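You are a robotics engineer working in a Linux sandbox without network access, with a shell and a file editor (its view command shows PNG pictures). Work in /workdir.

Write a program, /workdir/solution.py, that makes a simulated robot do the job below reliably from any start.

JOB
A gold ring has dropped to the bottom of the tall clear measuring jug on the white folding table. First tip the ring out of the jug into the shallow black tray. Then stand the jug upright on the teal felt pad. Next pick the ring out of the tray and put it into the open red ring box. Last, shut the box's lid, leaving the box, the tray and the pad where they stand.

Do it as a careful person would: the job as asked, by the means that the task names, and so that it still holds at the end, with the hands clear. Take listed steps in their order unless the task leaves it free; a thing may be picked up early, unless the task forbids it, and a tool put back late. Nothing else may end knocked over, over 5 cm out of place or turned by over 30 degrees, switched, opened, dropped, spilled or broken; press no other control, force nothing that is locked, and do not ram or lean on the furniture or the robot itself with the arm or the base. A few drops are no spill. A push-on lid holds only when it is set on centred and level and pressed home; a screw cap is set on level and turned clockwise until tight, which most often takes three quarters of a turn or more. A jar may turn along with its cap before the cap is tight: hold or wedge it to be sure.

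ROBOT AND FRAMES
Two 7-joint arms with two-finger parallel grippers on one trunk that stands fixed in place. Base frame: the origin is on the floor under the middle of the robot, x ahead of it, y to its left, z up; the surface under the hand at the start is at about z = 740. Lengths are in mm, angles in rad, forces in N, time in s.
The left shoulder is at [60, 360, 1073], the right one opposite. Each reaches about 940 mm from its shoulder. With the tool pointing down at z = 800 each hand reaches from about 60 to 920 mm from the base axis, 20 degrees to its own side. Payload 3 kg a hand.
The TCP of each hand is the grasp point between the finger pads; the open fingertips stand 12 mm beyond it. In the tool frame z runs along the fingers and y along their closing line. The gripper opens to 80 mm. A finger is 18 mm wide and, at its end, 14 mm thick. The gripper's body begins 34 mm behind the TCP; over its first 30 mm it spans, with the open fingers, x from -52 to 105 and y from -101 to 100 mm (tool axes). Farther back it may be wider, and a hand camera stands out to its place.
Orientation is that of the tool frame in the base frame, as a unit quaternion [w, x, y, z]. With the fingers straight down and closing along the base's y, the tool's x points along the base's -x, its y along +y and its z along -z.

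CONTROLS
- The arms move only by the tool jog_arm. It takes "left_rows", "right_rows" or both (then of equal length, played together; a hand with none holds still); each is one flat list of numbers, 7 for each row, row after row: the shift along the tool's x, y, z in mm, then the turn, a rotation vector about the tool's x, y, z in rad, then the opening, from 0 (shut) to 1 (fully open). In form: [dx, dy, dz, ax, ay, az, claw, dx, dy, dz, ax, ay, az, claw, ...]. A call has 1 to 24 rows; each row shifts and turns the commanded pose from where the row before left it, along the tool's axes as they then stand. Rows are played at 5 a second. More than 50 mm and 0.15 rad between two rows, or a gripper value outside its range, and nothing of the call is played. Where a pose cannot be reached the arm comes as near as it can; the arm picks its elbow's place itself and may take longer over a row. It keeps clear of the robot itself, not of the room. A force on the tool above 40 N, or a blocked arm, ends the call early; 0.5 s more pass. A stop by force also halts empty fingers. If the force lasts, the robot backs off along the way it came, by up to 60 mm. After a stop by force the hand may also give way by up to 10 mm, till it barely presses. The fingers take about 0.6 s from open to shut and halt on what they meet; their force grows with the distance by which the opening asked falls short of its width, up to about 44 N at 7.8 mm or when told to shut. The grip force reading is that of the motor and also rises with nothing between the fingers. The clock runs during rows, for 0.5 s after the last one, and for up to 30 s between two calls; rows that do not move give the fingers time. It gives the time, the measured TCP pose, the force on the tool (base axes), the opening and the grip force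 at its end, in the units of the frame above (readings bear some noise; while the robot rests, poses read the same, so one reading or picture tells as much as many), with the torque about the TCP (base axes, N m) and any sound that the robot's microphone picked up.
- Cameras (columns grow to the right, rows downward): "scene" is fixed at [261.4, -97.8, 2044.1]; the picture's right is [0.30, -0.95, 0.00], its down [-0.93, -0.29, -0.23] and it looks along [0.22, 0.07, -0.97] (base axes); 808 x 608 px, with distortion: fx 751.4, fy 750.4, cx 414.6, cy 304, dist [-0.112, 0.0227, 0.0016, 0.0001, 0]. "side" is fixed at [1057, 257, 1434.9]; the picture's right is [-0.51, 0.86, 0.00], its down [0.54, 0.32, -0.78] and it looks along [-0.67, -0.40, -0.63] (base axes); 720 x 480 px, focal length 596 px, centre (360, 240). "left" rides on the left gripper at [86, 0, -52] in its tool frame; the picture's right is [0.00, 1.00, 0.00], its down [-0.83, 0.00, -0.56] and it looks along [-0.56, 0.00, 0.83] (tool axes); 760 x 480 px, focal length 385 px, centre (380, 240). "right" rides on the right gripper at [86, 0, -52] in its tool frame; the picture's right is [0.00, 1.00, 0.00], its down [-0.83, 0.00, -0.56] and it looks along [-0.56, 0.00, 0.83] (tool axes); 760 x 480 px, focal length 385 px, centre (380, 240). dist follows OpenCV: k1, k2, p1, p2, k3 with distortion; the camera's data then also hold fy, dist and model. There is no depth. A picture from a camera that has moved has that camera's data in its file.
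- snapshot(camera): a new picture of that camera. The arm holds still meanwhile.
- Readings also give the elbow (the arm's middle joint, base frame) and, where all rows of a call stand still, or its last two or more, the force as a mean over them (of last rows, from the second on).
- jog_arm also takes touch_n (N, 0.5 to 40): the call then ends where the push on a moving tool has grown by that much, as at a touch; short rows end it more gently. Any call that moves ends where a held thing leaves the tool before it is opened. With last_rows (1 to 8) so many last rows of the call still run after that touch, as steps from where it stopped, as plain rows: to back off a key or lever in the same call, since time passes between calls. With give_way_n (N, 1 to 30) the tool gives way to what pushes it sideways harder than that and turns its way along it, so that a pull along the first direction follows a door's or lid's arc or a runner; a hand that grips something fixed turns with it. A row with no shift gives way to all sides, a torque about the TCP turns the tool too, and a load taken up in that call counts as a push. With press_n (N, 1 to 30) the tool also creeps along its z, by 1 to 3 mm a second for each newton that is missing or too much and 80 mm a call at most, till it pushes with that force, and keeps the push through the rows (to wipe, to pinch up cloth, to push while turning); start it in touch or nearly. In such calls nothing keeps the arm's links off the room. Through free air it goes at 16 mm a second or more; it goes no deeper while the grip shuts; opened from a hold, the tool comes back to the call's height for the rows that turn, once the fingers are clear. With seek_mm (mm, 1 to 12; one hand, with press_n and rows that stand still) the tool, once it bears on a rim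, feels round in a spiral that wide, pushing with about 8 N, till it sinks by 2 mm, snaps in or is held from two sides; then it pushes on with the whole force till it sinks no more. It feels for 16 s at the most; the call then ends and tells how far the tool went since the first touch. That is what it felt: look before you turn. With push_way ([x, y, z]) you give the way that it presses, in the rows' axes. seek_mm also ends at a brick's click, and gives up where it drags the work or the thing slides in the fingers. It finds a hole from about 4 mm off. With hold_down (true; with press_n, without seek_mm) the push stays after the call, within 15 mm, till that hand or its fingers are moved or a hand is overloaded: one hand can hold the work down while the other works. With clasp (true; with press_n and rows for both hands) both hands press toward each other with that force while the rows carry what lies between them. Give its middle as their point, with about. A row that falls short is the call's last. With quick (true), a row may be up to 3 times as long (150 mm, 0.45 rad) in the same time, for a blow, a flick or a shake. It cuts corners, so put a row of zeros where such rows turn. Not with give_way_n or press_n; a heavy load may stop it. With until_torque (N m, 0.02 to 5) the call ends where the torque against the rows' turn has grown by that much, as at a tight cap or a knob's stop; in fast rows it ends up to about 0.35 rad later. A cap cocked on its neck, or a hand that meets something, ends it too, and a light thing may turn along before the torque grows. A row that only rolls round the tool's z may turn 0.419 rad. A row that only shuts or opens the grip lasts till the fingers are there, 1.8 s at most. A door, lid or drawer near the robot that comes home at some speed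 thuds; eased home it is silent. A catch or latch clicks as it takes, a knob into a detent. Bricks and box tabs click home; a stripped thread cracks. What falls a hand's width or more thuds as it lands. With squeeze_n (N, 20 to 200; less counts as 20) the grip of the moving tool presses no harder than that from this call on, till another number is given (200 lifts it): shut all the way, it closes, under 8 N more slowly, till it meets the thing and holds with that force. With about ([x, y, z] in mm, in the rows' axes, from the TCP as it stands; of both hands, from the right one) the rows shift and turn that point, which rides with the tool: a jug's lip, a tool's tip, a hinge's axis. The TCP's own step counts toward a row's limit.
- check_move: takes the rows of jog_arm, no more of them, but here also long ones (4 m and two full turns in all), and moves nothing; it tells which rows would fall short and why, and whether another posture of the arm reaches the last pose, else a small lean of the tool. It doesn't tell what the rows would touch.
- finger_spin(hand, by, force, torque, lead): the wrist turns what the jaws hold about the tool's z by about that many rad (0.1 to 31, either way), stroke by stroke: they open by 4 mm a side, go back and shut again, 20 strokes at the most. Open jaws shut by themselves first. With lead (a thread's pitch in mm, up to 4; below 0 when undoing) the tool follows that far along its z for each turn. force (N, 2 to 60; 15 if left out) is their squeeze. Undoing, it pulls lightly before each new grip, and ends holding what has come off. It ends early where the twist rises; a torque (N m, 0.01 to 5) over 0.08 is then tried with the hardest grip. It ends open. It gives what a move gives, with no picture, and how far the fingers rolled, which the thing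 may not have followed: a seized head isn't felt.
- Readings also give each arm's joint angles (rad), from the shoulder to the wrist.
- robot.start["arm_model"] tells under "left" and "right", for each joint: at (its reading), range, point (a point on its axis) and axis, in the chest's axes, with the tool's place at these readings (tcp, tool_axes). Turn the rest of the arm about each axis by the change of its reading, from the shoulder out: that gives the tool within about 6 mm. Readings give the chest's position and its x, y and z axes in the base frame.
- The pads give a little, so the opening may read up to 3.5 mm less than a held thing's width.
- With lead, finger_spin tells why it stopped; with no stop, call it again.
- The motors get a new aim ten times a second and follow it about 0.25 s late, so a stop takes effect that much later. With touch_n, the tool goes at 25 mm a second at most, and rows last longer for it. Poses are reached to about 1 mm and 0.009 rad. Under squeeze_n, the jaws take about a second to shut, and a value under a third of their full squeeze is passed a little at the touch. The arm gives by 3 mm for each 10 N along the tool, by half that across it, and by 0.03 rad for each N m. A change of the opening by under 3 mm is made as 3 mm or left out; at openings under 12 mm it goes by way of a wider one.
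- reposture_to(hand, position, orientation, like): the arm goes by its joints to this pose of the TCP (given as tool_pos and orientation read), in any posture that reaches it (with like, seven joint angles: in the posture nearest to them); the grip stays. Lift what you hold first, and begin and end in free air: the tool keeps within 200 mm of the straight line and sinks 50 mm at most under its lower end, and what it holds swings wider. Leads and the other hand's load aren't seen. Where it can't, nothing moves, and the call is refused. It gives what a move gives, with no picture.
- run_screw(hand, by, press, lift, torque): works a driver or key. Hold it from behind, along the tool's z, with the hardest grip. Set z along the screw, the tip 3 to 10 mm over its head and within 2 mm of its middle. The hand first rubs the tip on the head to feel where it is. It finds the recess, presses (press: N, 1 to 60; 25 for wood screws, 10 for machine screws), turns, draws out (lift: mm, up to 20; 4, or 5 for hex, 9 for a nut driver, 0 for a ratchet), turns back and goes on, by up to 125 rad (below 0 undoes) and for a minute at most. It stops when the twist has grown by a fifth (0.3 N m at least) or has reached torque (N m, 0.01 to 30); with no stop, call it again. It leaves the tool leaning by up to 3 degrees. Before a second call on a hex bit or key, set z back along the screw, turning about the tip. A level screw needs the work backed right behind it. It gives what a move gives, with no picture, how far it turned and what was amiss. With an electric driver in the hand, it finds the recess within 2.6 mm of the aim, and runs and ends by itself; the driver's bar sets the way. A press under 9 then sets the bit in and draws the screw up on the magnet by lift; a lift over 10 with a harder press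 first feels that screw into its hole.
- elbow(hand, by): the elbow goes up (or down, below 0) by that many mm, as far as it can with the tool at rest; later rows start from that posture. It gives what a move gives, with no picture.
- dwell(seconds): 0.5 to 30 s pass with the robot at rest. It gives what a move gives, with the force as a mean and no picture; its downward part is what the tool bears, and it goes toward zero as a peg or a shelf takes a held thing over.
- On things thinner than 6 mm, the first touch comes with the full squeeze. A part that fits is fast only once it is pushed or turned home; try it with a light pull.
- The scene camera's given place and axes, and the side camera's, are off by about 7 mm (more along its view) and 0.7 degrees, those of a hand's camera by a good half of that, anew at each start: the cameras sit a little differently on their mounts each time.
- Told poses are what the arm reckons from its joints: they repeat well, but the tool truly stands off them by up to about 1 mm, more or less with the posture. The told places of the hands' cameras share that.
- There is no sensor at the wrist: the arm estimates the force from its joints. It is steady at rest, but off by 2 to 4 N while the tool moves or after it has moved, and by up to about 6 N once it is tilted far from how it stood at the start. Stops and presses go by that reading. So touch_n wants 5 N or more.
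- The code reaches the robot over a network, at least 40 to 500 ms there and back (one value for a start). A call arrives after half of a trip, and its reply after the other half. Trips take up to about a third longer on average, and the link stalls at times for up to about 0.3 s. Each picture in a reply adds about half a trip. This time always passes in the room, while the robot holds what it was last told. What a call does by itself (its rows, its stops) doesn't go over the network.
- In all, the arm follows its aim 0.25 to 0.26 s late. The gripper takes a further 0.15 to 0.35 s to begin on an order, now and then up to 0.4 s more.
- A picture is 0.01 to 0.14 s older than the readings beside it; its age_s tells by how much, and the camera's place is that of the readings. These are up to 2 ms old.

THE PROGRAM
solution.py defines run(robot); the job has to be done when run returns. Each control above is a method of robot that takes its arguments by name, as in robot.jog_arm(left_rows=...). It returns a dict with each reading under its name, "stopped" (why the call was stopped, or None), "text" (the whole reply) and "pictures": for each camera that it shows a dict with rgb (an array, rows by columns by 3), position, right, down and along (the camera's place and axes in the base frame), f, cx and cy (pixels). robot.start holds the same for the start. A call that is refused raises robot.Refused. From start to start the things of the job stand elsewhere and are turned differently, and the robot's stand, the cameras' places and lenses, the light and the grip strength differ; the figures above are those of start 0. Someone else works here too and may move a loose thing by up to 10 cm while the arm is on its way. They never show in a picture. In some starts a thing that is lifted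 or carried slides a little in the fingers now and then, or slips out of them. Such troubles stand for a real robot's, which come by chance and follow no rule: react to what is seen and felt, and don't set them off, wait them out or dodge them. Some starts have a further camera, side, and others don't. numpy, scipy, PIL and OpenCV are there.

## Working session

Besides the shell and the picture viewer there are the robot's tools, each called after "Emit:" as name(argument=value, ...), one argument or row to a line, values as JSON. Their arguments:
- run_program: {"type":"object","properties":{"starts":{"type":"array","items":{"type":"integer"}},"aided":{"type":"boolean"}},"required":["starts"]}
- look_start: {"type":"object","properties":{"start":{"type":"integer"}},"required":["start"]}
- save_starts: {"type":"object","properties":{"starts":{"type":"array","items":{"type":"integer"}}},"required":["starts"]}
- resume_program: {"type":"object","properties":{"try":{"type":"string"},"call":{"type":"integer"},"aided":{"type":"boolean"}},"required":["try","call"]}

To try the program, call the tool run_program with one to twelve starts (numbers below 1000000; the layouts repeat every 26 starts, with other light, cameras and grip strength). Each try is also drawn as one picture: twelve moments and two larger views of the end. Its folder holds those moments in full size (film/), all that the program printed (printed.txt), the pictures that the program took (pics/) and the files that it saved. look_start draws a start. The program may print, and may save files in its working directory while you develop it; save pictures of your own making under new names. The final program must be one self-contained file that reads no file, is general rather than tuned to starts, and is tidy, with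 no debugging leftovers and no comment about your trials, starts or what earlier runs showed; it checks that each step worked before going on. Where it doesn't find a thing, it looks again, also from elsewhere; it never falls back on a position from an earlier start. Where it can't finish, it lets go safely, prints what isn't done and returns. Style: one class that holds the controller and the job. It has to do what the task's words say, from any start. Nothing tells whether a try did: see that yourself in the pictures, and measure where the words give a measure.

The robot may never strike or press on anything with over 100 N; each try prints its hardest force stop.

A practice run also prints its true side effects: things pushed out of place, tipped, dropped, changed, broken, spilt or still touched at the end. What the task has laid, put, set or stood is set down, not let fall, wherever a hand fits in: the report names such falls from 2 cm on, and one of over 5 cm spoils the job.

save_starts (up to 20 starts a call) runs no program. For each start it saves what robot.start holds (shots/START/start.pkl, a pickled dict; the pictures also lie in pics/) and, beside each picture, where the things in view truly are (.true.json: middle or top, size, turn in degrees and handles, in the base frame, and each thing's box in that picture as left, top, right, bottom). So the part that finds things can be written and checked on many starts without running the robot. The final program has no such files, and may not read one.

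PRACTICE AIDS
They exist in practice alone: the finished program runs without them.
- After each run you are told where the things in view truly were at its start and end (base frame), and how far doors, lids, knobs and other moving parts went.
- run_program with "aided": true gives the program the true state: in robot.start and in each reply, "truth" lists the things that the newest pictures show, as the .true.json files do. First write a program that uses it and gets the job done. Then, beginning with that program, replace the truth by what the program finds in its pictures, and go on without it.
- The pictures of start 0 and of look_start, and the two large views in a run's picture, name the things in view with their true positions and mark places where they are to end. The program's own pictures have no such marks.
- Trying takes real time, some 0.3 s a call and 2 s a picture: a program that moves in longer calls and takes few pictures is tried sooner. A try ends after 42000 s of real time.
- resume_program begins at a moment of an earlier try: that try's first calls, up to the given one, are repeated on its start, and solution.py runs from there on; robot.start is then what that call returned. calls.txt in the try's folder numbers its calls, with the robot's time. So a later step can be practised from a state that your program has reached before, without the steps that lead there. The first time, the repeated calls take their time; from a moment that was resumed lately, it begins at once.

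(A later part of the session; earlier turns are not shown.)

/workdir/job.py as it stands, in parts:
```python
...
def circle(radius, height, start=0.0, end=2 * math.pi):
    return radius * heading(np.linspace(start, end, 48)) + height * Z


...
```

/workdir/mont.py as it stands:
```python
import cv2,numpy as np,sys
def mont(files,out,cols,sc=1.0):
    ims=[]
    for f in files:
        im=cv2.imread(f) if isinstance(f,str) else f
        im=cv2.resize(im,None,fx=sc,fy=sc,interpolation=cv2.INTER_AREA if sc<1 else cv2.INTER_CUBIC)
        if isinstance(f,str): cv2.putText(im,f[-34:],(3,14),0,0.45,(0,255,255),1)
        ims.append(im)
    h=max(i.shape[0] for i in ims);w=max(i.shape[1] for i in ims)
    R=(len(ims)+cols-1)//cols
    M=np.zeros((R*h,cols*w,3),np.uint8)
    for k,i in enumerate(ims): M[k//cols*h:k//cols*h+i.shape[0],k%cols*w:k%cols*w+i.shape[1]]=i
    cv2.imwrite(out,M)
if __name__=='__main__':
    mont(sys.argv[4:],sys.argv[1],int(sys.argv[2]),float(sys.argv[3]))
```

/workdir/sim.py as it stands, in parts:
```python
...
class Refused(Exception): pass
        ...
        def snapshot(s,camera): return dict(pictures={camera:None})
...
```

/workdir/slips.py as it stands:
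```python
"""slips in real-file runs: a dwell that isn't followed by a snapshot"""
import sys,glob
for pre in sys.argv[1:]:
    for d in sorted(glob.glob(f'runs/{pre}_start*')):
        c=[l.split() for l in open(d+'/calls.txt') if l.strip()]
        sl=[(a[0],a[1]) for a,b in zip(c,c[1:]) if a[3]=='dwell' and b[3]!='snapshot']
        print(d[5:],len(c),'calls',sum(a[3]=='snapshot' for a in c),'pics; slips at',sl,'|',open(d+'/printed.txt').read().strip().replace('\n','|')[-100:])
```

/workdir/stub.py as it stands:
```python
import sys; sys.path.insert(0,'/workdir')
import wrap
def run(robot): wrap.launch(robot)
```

Emit:
run_program(
  starts=[140,141],
)

```text
start 140: the program ran to its end; ended at 285 s after 140 calls; force stops 0; side effects: none; picture: runs/034_start140/film.png
truly, at the start (base frame, mm): measuring jug middle [630.0, 115.0, 800.0], turned -90.0 degrees; parts tray middle [529.0, -109.0, 752.0], turned 175.0 degrees; felt sleeve middle [495.0, 100.0, 743.0], turned -90.0 degrees; ring middle [627.0, 130.0, 748.0], turned -90.0 degrees; ring box middle [760.0, 30.0, 754.0], turned 96.0 degrees; ring box lid middle [715.0, 25.0, 798.0], turned to 100.0 degrees (shut 0.0, open 100.0); suede bag middle [906.0, -141.0, 879.0], turned -150.0 degrees; round bag middle [880.0, -286.0, 829.0], turned -80.0 degrees; open wax tin middle [820.0, 165.0, 747.0], turned -90.0 degrees
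truly, at the end (base frame, mm): measuring jug middle [490.0, 87.0, 806.0], turned -105.0 degrees; parts tray middle [529.0, -109.0, 752.0], turned 175.0 degrees; felt sleeve middle [495.0, 100.0, 743.0], turned -90.0 degrees; ring middle [593.0, -150.0, 748.0], turned -119.0 degrees; ring box middle [760.0, 30.0, 754.0], turned 96.0 degrees; ring box lid middle [715.0, 25.0, 798.0], turned to 100.0 degrees (shut 0.0, open 100.0)
truly, parts that move: ring box lid turns from 0 (shut) to 100 (open) degrees: 100 at the start, 100 to 100 on the way, 100 at the end; powder compact lid turns from 0 (shut) to 115 (open) degrees: -0 at the start, -0 to -0 on the way, -0 at the end; tall chest second right drawer slides from 0 (shut) to 281 (open) mm: 0 at the start, 0 to 0 on the way, 0 at the end
Held up: there is no clear way to pick up the ring
Held up: there is no clear way to pick up the ring
Held up: there is no clear way to pick up the ring
Not done: put the ring into the box; shut the lid; see that the jug still stands on the pad

start 141: the program ran to its end; ended at 263 s after 124 calls; force stops 0; side effects: none; picture: runs/034_start141/film.png
truly, at the start (base frame, mm): measuring jug middle [680.0, 115.0, 800.0], turned -90.0 degrees; parts tray middle [590.0, -212.0, 752.0], turned 129.0 degrees; felt sleeve middle [545.0, 57.0, 743.0], turned -4.0 degrees; ring middle [677.0, 130.0, 748.0], turned -90.0 degrees; ring box middle [773.0, -160.0, 754.0], turned 75.0 degrees; ring box lid middle [729.0, -149.0, 798.0], turned to 100.0 degrees (shut 0.0, open 100.0)
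truly, at the end (base frame, mm): measuring jug middle [538.0, 47.0, 806.0], turned -120.0 degrees; parts tray middle [590.0, -212.0, 752.0], turned 129.0 degrees; felt sleeve middle [545.0, 57.0, 743.0], turned -4.0 degrees; ring middle [779.0, -159.0, 756.0], turned 107.0 degrees; ring box middle [771.0, -158.0, 754.0], turned 76.0 degrees; ring box lid middle [771.0, -159.0, 777.0], turned to -0.0 degrees (shut 0.0, open 100.0)
truly, parts that move: ring box lid turns from 0 (shut) to 100 (open) degrees: 100 at the start, -0 to 100 on the way, -0 at the end; powder compact lid turns from 0 (shut) to 115 (open) degrees: -0 at the start, -0 to -0 on the way, -0 at the end
The job is done.
```

```bash
cd /workdir && python3 slips.py 033 034 | awk '{print}' | cut -c1-170; ls runs/034_start140/pics/*.png | sed 's/.*\///' | tr '\n' ' '; cat wrap.py
```

```text
033_start128 129 calls 25 pics; slips at [] | The job is done.
033_start129 139 calls 26 pics; slips at [] | The job is done.
033_start130 126 calls 25 pics; slips at [] | The job is done.
033_start131 126 calls 25 pics; slips at [] | The job is done.
033_start132 126 calls 25 pics; slips at [] | The job is done.
033_start133 124 calls 25 pics; slips at [] | The job is done.
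033_start134 714 calls 178 pics; slips at [('647', '1155.1')] | no clear way to pick up the ring|Held up: there is no clear way to pick up the ring|The job is done.
033_start135 126 calls 25 pics; slips at [] | The job is done.
033_start136 127 calls 25 pics; slips at [] | The job is done.
033_start137 127 calls 25 pics; slips at [] | The job is done.
033_start138 134 calls 27 pics; slips at [] | The job is done.
033_start139 200 calls 43 pics; slips at [] | Held up: it found no way there; nothing moved|The job is done.
034_start140 140 calls 37 pics; slips at [] | the ring|Not done: put the ring into the box; shut the lid; see that the jug still stands on the pad
034_start141 124 calls 25 pics; slips at [] | The job is done.
000_left.png 000_right.png 000_scene.png 000_side.png 006_left.png 009_left.png 013_left.png 018_right.png 021_right.png 025_right.png 028_right.png 032_right.png 035_right.png 042_left.png 054_right.png 057_left.png 067_left.png 075_right.png 078_left.png 091_left.png 094_left.png 099_left.png 102_left.png 106_left.png 111_right.png 114_right.png 117_right.png 121_right.png 124_right.png 127_right.png 131_right.png 136_left.png 139_left.png 142_left.png 147_right.png 150_right.png 153_right.png 157_right.png 160_right.png 163_right.png 167_right.png """dev wrapper: logs truth + decisions to log.txt, saves views"""
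import sys,pickle,time,traceback,numpy as np
sys.path.insert(0,'/workdir')
import job,tv
from job import *
NAMES={'measuring jug':'jug','parts tray':'tray','felt sleeve':'pad','ring':'ring','ring box':'box','ring box lid':'lid'}
def launch(robot,body=None,save=True,state=None):
    f=open('log.txt','w'); T={}; prev={}; S=dict(n=0,v=0,t=0)
    def lp(*a): print(*a,file=f,flush=True)
    r1=lambda a,n=0:np.round(np.asarray(a,float),n).tolist() if n else np.round(np.asarray(a,float)).astype(int).tolist()
    def note(r):
        out=[]
        for t in r.get('truth') or []:
            n=t['name']; T[n]=t; v=np.r_[t['centre'],t.get('yaw',t.get('now')) or 0,t.get('tilt') or 0]
            if n in prev and np.abs(v-prev[n]).max()>1.5: out.append(f"{NAMES.get(n,n)}{r1(v)}"); prev[n]=v
            prev.setdefault(n,v)
        return out
    note(robot.start)
    class P:
        start=robot.start; Refused=robot.Refused
        def __getattr__(s,name):
            def g(**kw):
                S['n']+=1
                try: r=getattr(robot,name)(**kw)
                except robot.Refused as e: lp(S["n"],name,"REFUSED",str(e)[:200],[r1(v,2) for v in kw.values() if isinstance(v,list)]); raise
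                h=kw.get('hand') or kw.get('camera') or next((k[:-5] for k in kw if k.endswith('_rows')),None)
                out=note(r); st=r.get('stopped'); S['t']=r.get('clock',S['t'])
                if name=='check_move':
                    if 'short' in r['text']: lp(S['n'],'check:',r['text'][:150])
                elif name in('jog_arm','reposture_to'):
                    lp(S['n'],f"{S['t']:.0f}s",name[:3],h[0],r1(r[h+'_tool_pos'],1),'w',r[h+'_grip_width'],'Fz',r[h+'_wrist_force'][2],*out,*(['STOP',st[:90]] if st else []),*(['HEARD',r['heard']] if r.get('heard') else []),*(['SHORT'] if 'short' in r['text'] else []))
                elif out: lp(S['n'],name,*out)
                return r
            return g
    mv=job.make_view
    def make_view(pic,tool,w,mount):
        v=mv(pic,tool,w,mount); v.n=S['v']; S['v']+=1
        if save: pickle.dump(dict(pic={k:pic[k] for k in('rgb','f','cx','cy')},tool=tool,w=w,mount=mount,truth=dict(T)),open(f'v{v.n:02d}.pkl','wb'))
        return v
    job.make_view=make_view
    def keep(s): pickle.dump(({k:({a:b for a,b in v.items() if a!='pictures'} if k=='state' else v) for k,v in s.__dict__.items() if k not in('robot','lp','T') and not callable(v)},dict(T)),open(f's{S["n"]}.pkl','wb'))
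    def spy(mod,name,fmt):
        o=getattr(mod,name)
        def g(*a,**k):
            r=o(*a,**k); s=fmt(r,*a,**k)
            if s: lp('  ',s)
            return r
        setattr(mod,name,g)
    def ft(r,v,k,*a):
        if v.n<11 and not S.get('surveyed'): return
        e=r1(tv.perr(r[1],tv.tplace(T,k),k),1) if tv.KN[k] in T else r1(r[1],1)
        return f'v{v.n} {k} {r[0]:.2f} err {e}'
    spy(RingJob,'match',lambda r,s,v,k:ft(r,v,k))
    job.print=lambda *a:(print(*a),lp('PRINT',*a),a[0].startswith('Held') and not isinstance(a[1],RuntimeError) and lp(traceback.format_exc()[-700:]))
    spy(job,'refine',lambda r,v,k,st,lid,share=0:len(st)==1 and k=='box' and (share or r[0]>0.6 and sys._getframe(2).f_code.co_name!='match') and f'lid {lid/DEG:.0f} '+ft(r,v,k))
    spy(job,'find_rings',lambda r,v,*a:f"v{v.n} rings {[(round(float(x.score),2),'F' if x.flat else 'U',r1(x.middle-(T['ring']['centre'] if 'ring' in T else 0),1)) for x in r[:3]]}")
    spy(job,'jug_slide',lambda r,v,j:r is not None and f'v{v.n} SLID {math.atan2(r[0,2],r[0,0])/DEG:.0f}')
    spy(RingJob,'best',lambda r,s,p,w:None if w.startswith('look') else f'plan {w}: {r.hand} #{r.index} gap {r.gap:.0f} score {r.score:.0f} q {r1(r.joints,1)}')
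    spy(RingJob,'reachable',lambda r,s,p,w:f'plan {w}: {r.hand} #{r.index} gap {r.gap:.0f} score {r.score:.0f}')
    for n in('survey','empty_jug','stand_jug','box_ring','shut_lid','take_jug','take_ring','push_lid','let_go','ring_astray'):
        if hasattr(RingJob,n): spy(RingJob,n,lambda r,s,*a,n=n:S.update(surveyed=1) or keep(s) or f'== {n} {r} t={S["t"]:.0f} cpu={time.process_time():.0f} call={S["n"]}')
    if state:
        d,t=pickle.load(open(state,'rb')); J=RingJob.__new__(RingJob); J.__dict__.update(d); J.robot=P(); J.state.update(robot.start); S['surveyed']=1
        for k in t: T.setdefault(k,t[k])
    else: J=RingJob(P())
    J.lp=lp; J.T=T
    try: (body or RingJob.run)(J)
    except Exception as e: lp(traceback.format_exc()[-900:]); print("EXC",repr(e)[:100])
```

View /workdir/runs/034_start140/film.png

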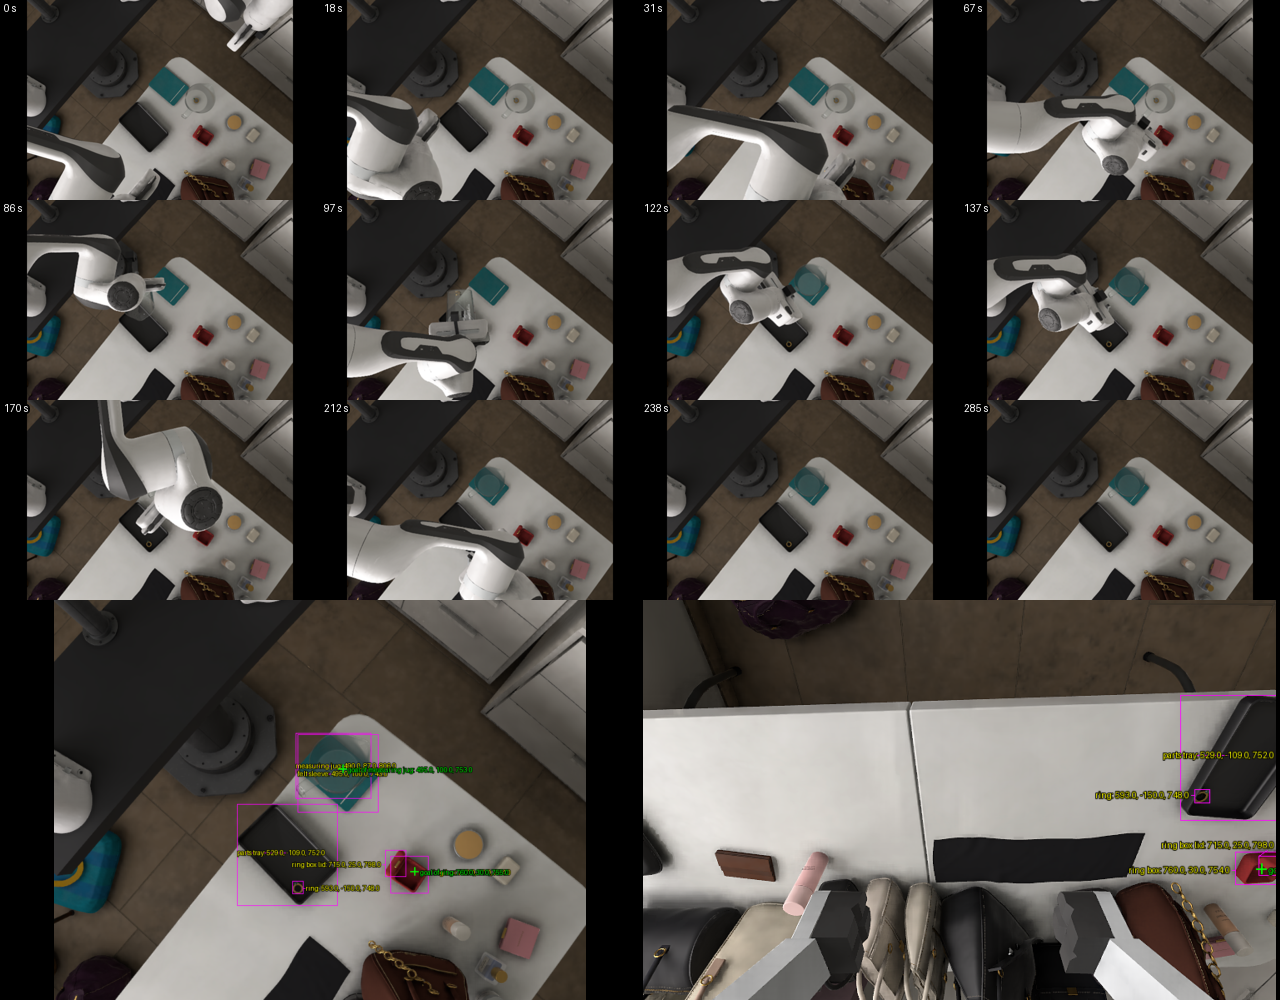

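View /workdir/runs/033_start134/film.png

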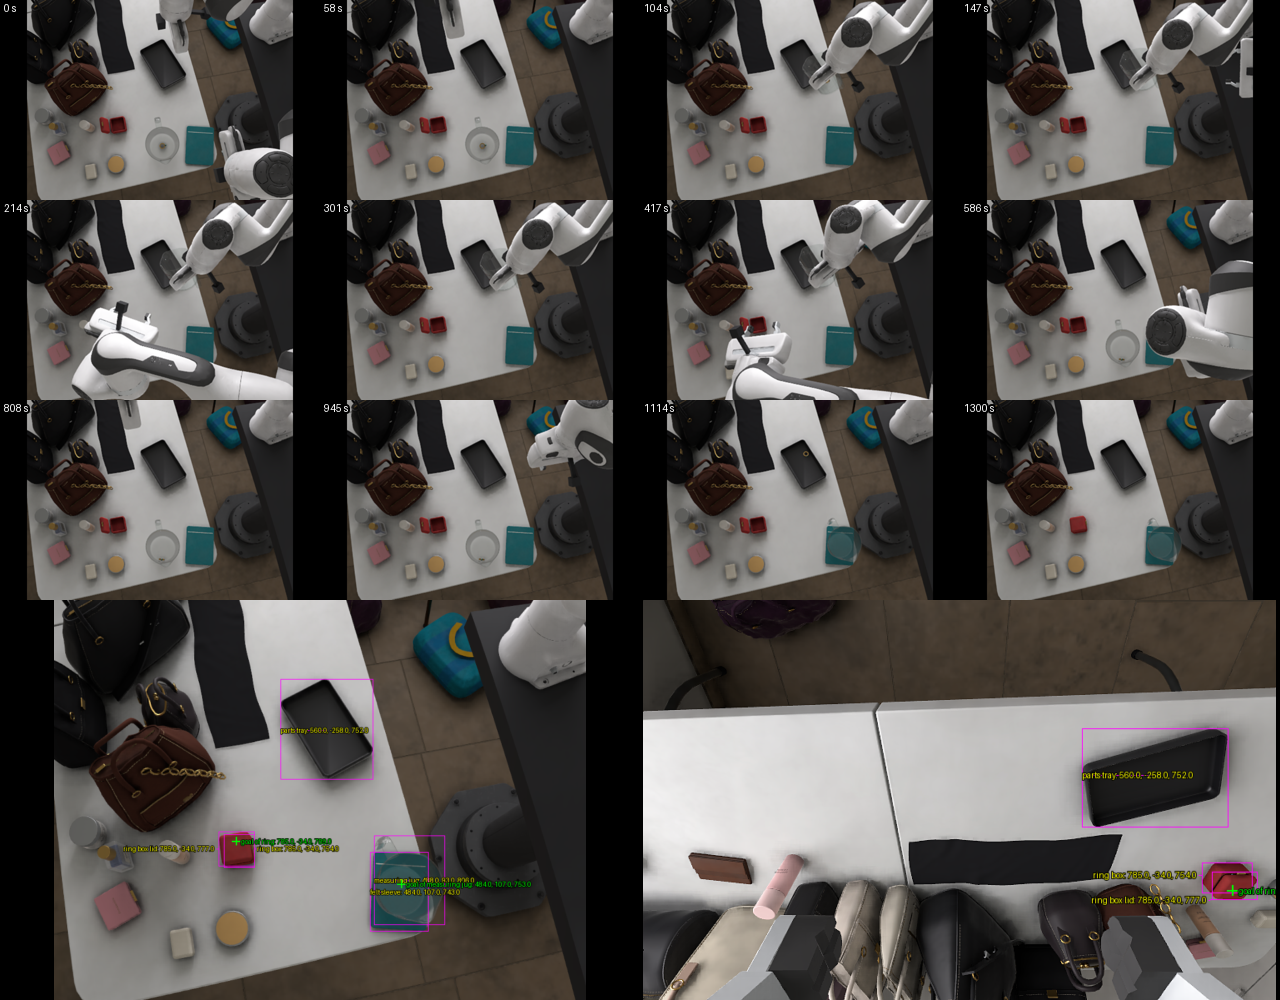

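```bash
cd /workdir && python3 - <<'EOF'
for r in ('033_start134','033_start139'):
    c=[l.split() for l in open(f'runs/{r}/calls.txt') if l.strip()]
    s=''
    for i,a in enumerate(c):
        if i%50==0: s+=f'\n{a[0]}({a[1]}s) '
        s+={'jog_arm':'j','reposture_to':'r','dwell':'','snapshot':'S ','check_move':'c'}[a[3]]
    print(r,s)
EOF
```

```text
033_start134 
1(1.2s) jrjrS rS rS rrS rS rS rS rS rS jrrS rjjcjjS cjS r
51(99.0s) S rjjjrS rjS rS rS jrjS rS rS jrjS jrjS jrjS jrS r
101(185.4s) S jrjS jrjS jrjS rjS jrS jrjS jrjS rS rS rS jrjS r
151(264.9s) S jrjS jrjS jrjS jrjS jrS rS jrjS jrjS rS jrS rjS j
201(354.4s) rS rjS jrjS rS rS rcjS cjS rS rjjjrS rS rS rS jrj
251(438.6s) S rS jrjS jrjS jrjS jrjS rS rjS jrjS jrjS jrjS jrj
301(525.4s) S jrjS rS rS rS rcjjS jjjjjrrS rS rS rrS rS rS rS r
351(615.0s) S rS rS rS rS rS rS rS rS rS rS rS rS rS rS rrS r
401(702.9s) S rS rS rS rS rS rrS rS rS rrS rS rS rS rS rrS rS r
451(784.5s) S rrS rS rS rS rS rS rS rS rS rS rS rS rS rS rS r
501(864.9s) S rS rS rS rrS rS rS rS rS rS rrS rS rS jrjS rrS rr
551(953.4s) S jrjS jrjS jrjS rS rS rS rrS jrrrS rjjcjjS cjS r
601(1048.4s) S rjjjjrS rcjjS cjS rS rjjjjjrrS rS jrrS jjjjcjrS 
651(1164.5s) rrS rrS rS jrrS jjjjcjS jjjjrS jrrjS jjjjrS jjrjS 
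701(1272.2s) jjjjjjjrS rS r
033_start139 
1(1.1s) jrrS rS rS rrS rS rS rS rS rS rS rS rS rS rS jrrS 
51(97.5s) rjjcjjS rjS jrjjjrjS jrcjS rjS jrjrcjS jjjjjrrS r
101(212.7s) S rS rrS rS rS rS rS rS jrrjS jrjjcjS rS rjjjjjrS r
151(313.4s) S jrS jjjjcjS jjjjjrS jrS jjjjrS jrS jjjjjjrS rS r
```

```bash
cd /workdir && cp stub.py solution.py
```

```text
(no output)
```

Emit:
run_program(
  starts=[134,139,140],
  aided=true,
)

```text
start 134: the program ran to its end; ended at 399 s after 185 calls; force stops 0; side effects: none; picture: runs/035_start134/film.png
truly, at the start (base frame, mm): measuring jug middle [630.0, 65.0, 800.0], turned -90.0 degrees; parts tray middle [561.0, -260.0, 752.0], turned 109.0 degrees; felt sleeve middle [484.0, 107.0, 743.0], turned 165.0 degrees; ring middle [627.0, 80.0, 748.0], turned -90.0 degrees; ring box middle [787.0, -35.0, 754.0], turned -90.0 degrees; ring box lid middle [832.0, -35.0, 798.0], turned to 100.0 degrees (shut 0.0, open 100.0); suede bag middle [906.0, -191.0, 879.0], turned -150.0 degrees; round bag middle [880.0, -335.0, 829.0], turned -80.0 degrees; polishing cloth middle [755.0, -463.0, 741.0], its own corners [[683.0, -263.0, 741.0], [700.0, -660.0, 742.0], [819.0, -661.0, 741.0], [801.0, -264.0, 741.0]], 100% lying open
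truly, at the end (base frame, mm): measuring jug middle [488.0, 93.0, 806.0], turned -75.0 degrees; parts tray middle [561.0, -260.0, 752.0], turned 109.0 degrees; felt sleeve middle [484.0, 107.0, 743.0], turned 165.0 degrees; ring middle [785.0, -37.0, 756.0], turned 59.0 degrees; ring box middle [785.0, -35.0, 754.0], turned -91.0 degrees; ring box lid middle [785.0, -35.0, 777.0], turned to -0.0 degrees (shut 0.0, open 100.0)
truly, parts that move: ring box lid turns from 0 (shut) to 100 (open) degrees: 100 at the start, -0 to 100 on the way, -0 at the end; powder compact lid turns from 0 (shut) to 115 (open) degrees: -0 at the start, -0 to -0 on the way, -0 at the end; tall chest top right drawer slides from 0 (shut) to 281 (open) mm: 0 at the start, 0 to 0 on the way, 0 at the end; tall chest second right drawer slides from 0 (shut) to 281 (open) mm: 0 at the start, 0 to 0 on the way, 0 at the end
The job is done.

start 139: the program ran to its end; ended at 300 s after 131 calls; force stops 0; side effects: none; picture: runs/035_start139/film.png
truly, at the start (base frame, mm): measuring jug middle [630.0, 65.0, 800.0], turned -90.0 degrees; parts tray middle [511.0, -247.0, 752.0], turned -118.0 degrees; felt sleeve middle [495.0, 50.0, 743.0], turned -90.0 degrees; ring middle [627.0, 80.0, 748.0], turned -90.0 degrees; ring box middle [692.0, -114.0, 754.0], turned 67.0 degrees; ring box lid middle [650.0, -97.0, 798.0], turned to 100.0 degrees (shut 0.0, open 100.0); polishing cloth middle [755.0, -463.0, 741.0], its own corners [[683.0, -263.0, 741.0], [700.0, -660.0, 742.0], [818.0, -661.0, 741.0], [801.0, -264.0, 741.0]], 100% lying open
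truly, at the end (base frame, mm): measuring jug middle [492.0, 56.0, 806.0], turned 120.0 degrees; parts tray middle [511.0, -247.0, 752.0], turned -118.0 degrees; felt sleeve middle [495.0, 50.0, 743.0], turned -90.0 degrees; ring middle [700.0, -115.0, 755.0], turned -84.0 degrees; ring box middle [692.0, -114.0, 754.0], turned 67.0 degrees; ring box lid middle [692.0, -114.0, 777.0], turned to -0.0 degrees (shut 0.0, open 100.0)
truly, parts that move: ring box lid turns from 0 (shut) to 100 (open) degrees: 100 at the start, -0 to 100 on the way, -0 at the end; powder compact lid turns from 0 (shut) to 115 (open) degrees: -0 at the start, -0 to -0 on the way, -0 at the end
The job is done.

start 140: the program ran to its end; ended at 254 s after 122 calls; force stops 0; side effects: none; picture: runs/035_start140/film.png
truly, at the start (base frame, mm): measuring jug middle [630.0, 115.0, 800.0], turned -90.0 degrees; parts tray middle [529.0, -109.0, 752.0], turned 175.0 degrees; felt sleeve middle [495.0, 100.0, 743.0], turned -90.0 degrees; ring middle [627.0, 130.0, 748.0], turned -90.0 degrees; ring box middle [760.0, 30.0, 754.0], turned 96.0 degrees; ring box lid middle [715.0, 25.0, 798.0], turned to 100.0 degrees (shut 0.0, open 100.0); suede bag middle [906.0, -141.0, 879.0], turned -150.0 degrees; round bag middle [880.0, -286.0, 829.0], turned -80.0 degrees; open wax tin middle [820.0, 165.0, 747.0], turned -90.0 degrees
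truly, at the end (base frame, mm): measuring jug middle [490.0, 87.0, 806.0], turned -105.0 degrees; parts tray middle [529.0, -109.0, 752.0], turned 175.0 degrees; felt sleeve middle [495.0, 100.0, 743.0], turned -90.0 degrees; ring middle [760.0, 29.0, 755.0], turned 128.0 degrees; ring box middle [761.0, 29.0, 754.0], turned 96.0 degrees; ring box lid middle [761.0, 29.0, 777.0], turned to -0.0 degrees (shut 0.0, open 100.0)
truly, parts that move: ring box lid turns from 0 (shut) to 100 (open) degrees: 100 at the start, -0 to 100 on the way, -0 at the end; powder compact lid turns from 0 (shut) to 115 (open) degrees: -0 at the start, -0 to -0 on the way, -0 at the end; tall chest second right drawer slides from 0 (shut) to 281 (open) mm: 0 at the start, 0 to 0 on the way, 0 at the end
The job is done.
```

```bash
cd /workdir && python3 sm.py 035; sed -n '/take_jug True/,/empty_jug True/p' runs/035_start134/log.txt | cut -c1-200 | grep -vE "^[0-9]+ [0-9]+s (rep|jog) l|rings \[\]|tray 0" | head -40; ls runs/033_start134/pics/*.png | sed 's/.*\///;s/.png//' | sed -n '14,24p;62,72p' | tr '\n' ' '
```

```text
134 L4 slid12 empty_jug:False@44 ring(-22,-13) SLIP@91 box_ring:False@103 ring_astray:True@132 L L off1 t=399 The job is done.
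139 L9 slid10 empty_jug:False@43 ring(27,20) tilt8 L L off8 t=300 The job is done.
140 L10 ring(-3,-2)UP L L off2 t=254 The job is done.
   == take_jug True t=73 cpu=22 call=39
   plan tip the jug over the tray: right #121 gap 33 score 64
41 81s jog r [510.9, -140.8, 921.6] w 21.8 Fz -3.8 jug[545, -94, 855, -139, 27] ring[560, -85, 789, -143, 26]
42 86s jog r [484.8, -124.0, 972.8] w 21.8 Fz -0.9 jug[487, -127, 883, 121, 58] ring[471, -116, 812, 64, 58]
43 dwell ring[471, -118, 812, 64, 57]
   v12 SLID 12
   == empty_jug False t=87 cpu=25 call=44
   plan tip the jug over the tray: right #121 gap 33 score 73
46 90s jog r [484.1, -123.5, 973.7] w 21.8 Fz -0.6 jug[494, -142, 887, 120, 47] ring[486, -144, 813, 70, 47]
53 104s jog r [537.6, -215.2, 931.8] w 21.8 Fz -0.1 jug[515, -178, 854, 103, 89] ring[484, -139, 801, 19, 99]
54 109s jog r [582.1, -293.0, 900.7] w 21.8 Fz -2.1 jug[542, -226, 857, -59, 121] ring[584, -277, 748, 96, 0]
55 112s jog r [485.7, -123.7, 973.3] w 21.8 Fz 0.0 jug[496, -142, 886, 120, 46]
   v15 rings [(0.92, 'F', [-2.8, 1.6, 0.0]), (0.78, 'U', [-143.9, -102.0, 7.6])]
   == empty_jug True t=118 cpu=29 call=58
043_left 054_right 058_right 062_left 072_left 076_left 080_left 083_left 090_left 093_left 097_left 279_left 282_left 285_left 290_left 294_left 299_left 304_left 309_left 315_left 318_left 322_left 
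```

```bash
cd /workdir && sed -n '38,58p;226,240p' runs/033_start134/calls.txt | tr '\n' ';'; cat > solution.py <<'EOF'
def run(robot):
    s=robot.start
    print(s.get('stopped'), s['right_tool_pos'], s['right_orientation'], s['right_grip_width'], s['right_wrist_force'])
    r=robot.snapshot(camera='right')
    r=robot.snapshot(camera='scene')
    for t in r.get('truth') or []:
        if t['name'] in('ring','measuring jug'): print(t['name'],t['centre'],t.get('yaw'),t.get('tilt'))
EOF
```

```text
38 74.4 s jog_arm;39 75.8 s jog_arm;40 78.3 s check_move;41 83.7 s jog_arm;42 88.5 s jog_arm;43 89.5 s dwell;44 89.6 s snapshot;45 91.0 s check_move;46 92.4 s jog_arm;47 93.5 s dwell;48 93.6 s snapshot;49 97.9 s reposture_to;50 99.0 s dwell;51 99.0 s snapshot;52 103.6 s reposture_to;53 106.2 s jog_arm;54 109.6 s jog_arm;55 112.6 s jog_arm;56 116.8 s reposture_to;57 117.9 s dwell;58 118.0 s snapshot;226 390.7 s dwell;227 390.8 s snapshot;228 395.2 s reposture_to;229 396.3 s dwell;230 396.4 s snapshot;231 401.0 s reposture_to;232 403.6 s jog_arm;233 408.3 s jog_arm;234 411.7 s jog_arm;235 415.9 s reposture_to;236 417.2 s dwell;237 417.3 s snapshot;238 419.5 s reposture_to;239 420.6 s dwell;240 420.6 s snapshot;
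```

Emit:
resume_program(
  try="033_start134",
  call=54,
  aided=true,
)

```text
start 134: the program ran to its end; ended at 110 s after 2 calls; force stops 0; side effects: jug tipped; jug is still touched; picture: runs/036_start134/film.png
truly, at the start (base frame, mm): measuring jug middle [630.0, 65.0, 800.0], turned -90.0 degrees; parts tray middle [561.0, -260.0, 752.0], turned 109.0 degrees; felt sleeve middle [484.0, 107.0, 743.0], turned 165.0 degrees; ring middle [627.0, 80.0, 748.0], turned -90.0 degrees; ring box middle [787.0, -35.0, 754.0], turned -90.0 degrees; ring box lid middle [832.0, -35.0, 798.0], turned to 100.0 degrees (shut 0.0, open 100.0); suede bag middle [906.0, -191.0, 879.0], turned -150.0 degrees; round bag middle [880.0, -335.0, 829.0], turned -80.0 degrees; polishing cloth middle [755.0, -463.0, 741.0], its own corners [[683.0, -263.0, 741.0], [700.0, -660.0, 742.0], [819.0, -661.0, 741.0], [801.0, -264.0, 741.0]], 100% lying open
truly, at the end (base frame, mm): measuring jug middle [535.0, -211.0, 836.0], turned -59.0 degrees; parts tray middle [561.0, -260.0, 752.0], turned 109.0 degrees; felt sleeve middle [484.0, 107.0, 743.0], turned 165.0 degrees; ring middle [516.0, -195.0, 778.0], turned -43.0 degrees; ring box middle [787.0, -35.0, 754.0], turned -90.0 degrees; ring box lid middle [832.0, -35.0, 798.0], turned to 100.0 degrees (shut 0.0, open 100.0); polishing cloth middle [755.0, -463.0, 741.0], its own corners [[683.0, -263.0, 741.0], [700.0, -660.0, 742.0], [819.0, -661.0, 741.0], [801.0, -264.0, 741.0]], 100% lying open; round bag middle [880.0, -335.0, 829.0], turned -80.0 degrees; suede bag middle [906.0, -191.0, 879.0], turned -150.0 degrees; foundation bottle cap middle [900.0, -45.0, 828.0], turned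 -90.0 degrees; foundation bottle middle [900.0, -45.0, 787.0], turned -90.0 degrees
truly, parts that move: ring box lid turns from 0 (shut) to 100 (open) degrees: 100 at the start, 100 to 100 on the way, 100 at the end; powder compact lid turns from 0 (shut) to 115 (open) degrees: -0 at the start, -0 to -0 on the way, -0 at the end
stopped in row 14 (right hand): the force on the tool changed by as much as was asked; the commanded pose now lies on the row's line, as far along as the tool got [564.7, -262.2, 916.0] [-0.414, 0.44, 0.759, 0.242] 21.8 [0.0, 2.8, -0.3]
measuring jug [535.0, -211.0, 836.0] -58.0 96
ring [516.0, -195.0, 778.0] -43.0 157
```

Emit:
resume_program(
  try="033_start134",
  call=233,
  aided=true,
)

```text
start 134: the program ran to its end; ended at 401 s after 2 calls; force stops 0; side effects: jug tipped; jug is still touched; picture: runs/037_start134/film.png
truly, at the start (base frame, mm): measuring jug middle [630.0, 65.0, 800.0], turned -90.0 degrees; parts tray middle [561.0, -260.0, 752.0], turned 109.0 degrees; felt sleeve middle [484.0, 107.0, 743.0], turned 165.0 degrees; ring middle [627.0, 80.0, 748.0], turned -90.0 degrees; ring box middle [787.0, -35.0, 754.0], turned -90.0 degrees; ring box lid middle [832.0, -35.0, 798.0], turned to 100.0 degrees (shut 0.0, open 100.0); suede bag middle [906.0, -191.0, 879.0], turned -150.0 degrees; round bag middle [880.0, -335.0, 829.0], turned -80.0 degrees; polishing cloth middle [755.0, -463.0, 741.0], its own corners [[683.0, -263.0, 741.0], [700.0, -660.0, 742.0], [819.0, -661.0, 741.0], [801.0, -264.0, 741.0]], 100% lying open
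truly, at the end (base frame, mm): measuring jug middle [543.0, -227.0, 840.0], turned -59.0 degrees; parts tray middle [560.0, -258.0, 752.0], turned 109.0 degrees; felt sleeve middle [484.0, 107.0, 743.0], turned 165.0 degrees; ring middle [528.0, -212.0, 779.0], turned -121.0 degrees; ring box middle [787.0, -35.0, 754.0], turned -90.0 degrees; ring box lid middle [832.0, -35.0, 798.0], turned to 100.0 degrees (shut 0.0, open 100.0); polishing cloth middle [755.0, -463.0, 741.0], its own corners [[683.0, -263.0, 741.0], [700.0, -660.0, 742.0], [819.0, -661.0, 741.0], [801.0, -264.0, 741.0]], 100% lying open; round bag middle [880.0, -335.0, 829.0], turned -80.0 degrees; suede bag middle [906.0, -191.0, 879.0], turned -150.0 degrees; tall chest second right drawer middle [430.0, 935.0, 1011.0], slid to 0.0 (shut 0.0, open 281.0); foundation bottle cap middle [900.0, -45.0, 828.0], turned -90.0 degrees; foundation bottle middle [900.0, -45.0, 787.0], turned -90.0 degrees
truly, parts that move: ring box lid turns from 0 (shut) to 100 (open) degrees: 100 at the start, 100 to 100 on the way, 100 at the end; tall chest second right drawer slides from 0 (shut) to 281 (open) mm: 0 at the start, 0 to 0 on the way, 0 at the end; powder compact lid turns from 0 (shut) to 115 (open) degrees: -0 at the start, -0 to -0 on the way, -0 at the end
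stopped in row 20 (right hand): the force on the tool changed by as much as was asked; the commanded pose now lies on the row's line, as far along as the tool got [576.7, -283.9, 912.4] [-0.534, 0.391, 0.683, 0.307] 21.8 [0.3, 2.6, 5.2]
measuring jug [543.0, -227.0, 840.0] -59.0 100
ring [527.0, -210.0, 779.0] -121.0 161
```

```bash
cd /workdir && ls runs/033_start134/pics/*right.png | sed 's/.*\///;s/.png//' | sed -n '8,16p' | tr '\n' ' '; ls runs/036_start134/pics runs/037_start134/pics | grep png | tr '\n' ' '; python3 - <<'EOF'
import cv2,glob
from mont import mont
fs=sorted(glob.glob('runs/033_start134/pics/*right.png'))[8:12]+sorted(glob.glob('runs/036_start134/pics/*right.png'))[-1:]+sorted(glob.glob('runs/037_start134/pics/*right.png'))[-1:]
ims=[]
for f in fs:
    im=cv2.imread(f); cv2.putText(im,f[5:8]+':'+f.split('/')[-1],(3,25),0,0.9,(0,255,255),2); ims.append(im)
mont(ims,'v/a.png',3,0.6)
EOF
```

```text
054_right 058_right 260_right 264_right 365_right 385_right 388_right 391_right 394_right 069_right.png 070_scene.png 272_right.png 273_scene.png 
```

View /workdir/v/a.png

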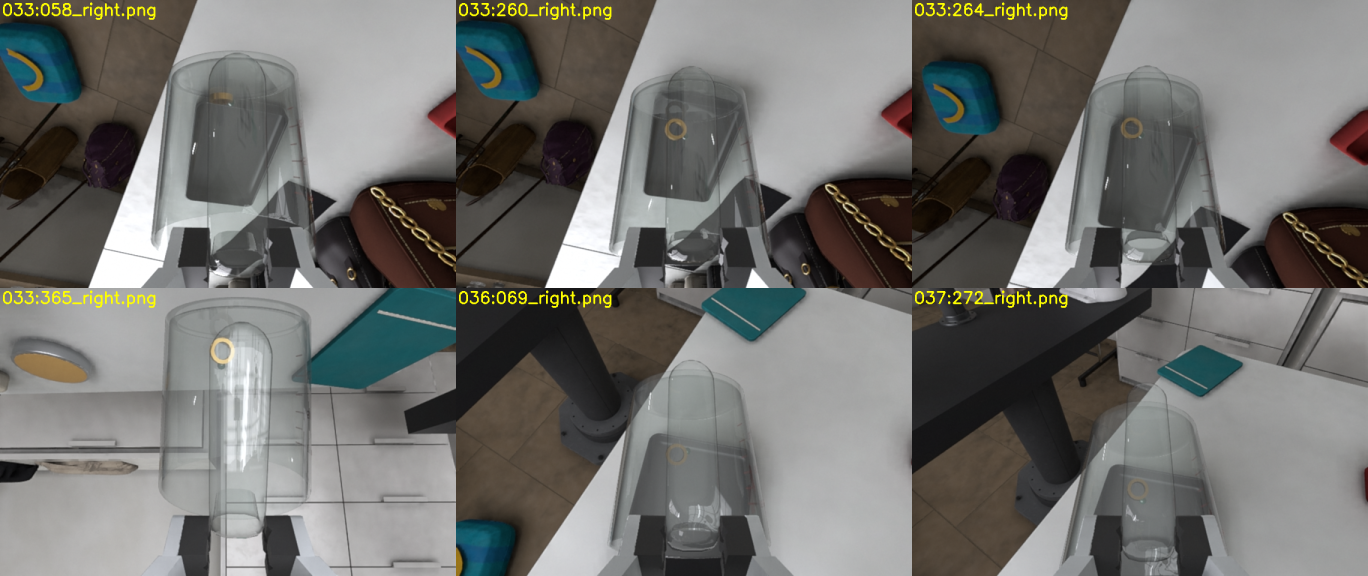

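```bash
cd /workdir && python3 - <<'EOF'
import cv2,glob
from mont import mont
al=sorted(glob.glob('runs/033_start134/pics/*.png'))
fs=[f for f in al if 345<int(f.split('/')[-1][:3])<365][-4:]
ims=[]
for f in fs:
    im=cv2.imread(f); cv2.putText(im,f.split('/')[-1],(3,25),0,0.9,(0,255,255),2); cv2.circle(im,(380,190),30,(255,0,255),1); ims.append(im)
mont(ims,'v/a.png',2,0.75)
EOF
```

```text
(no output)
```

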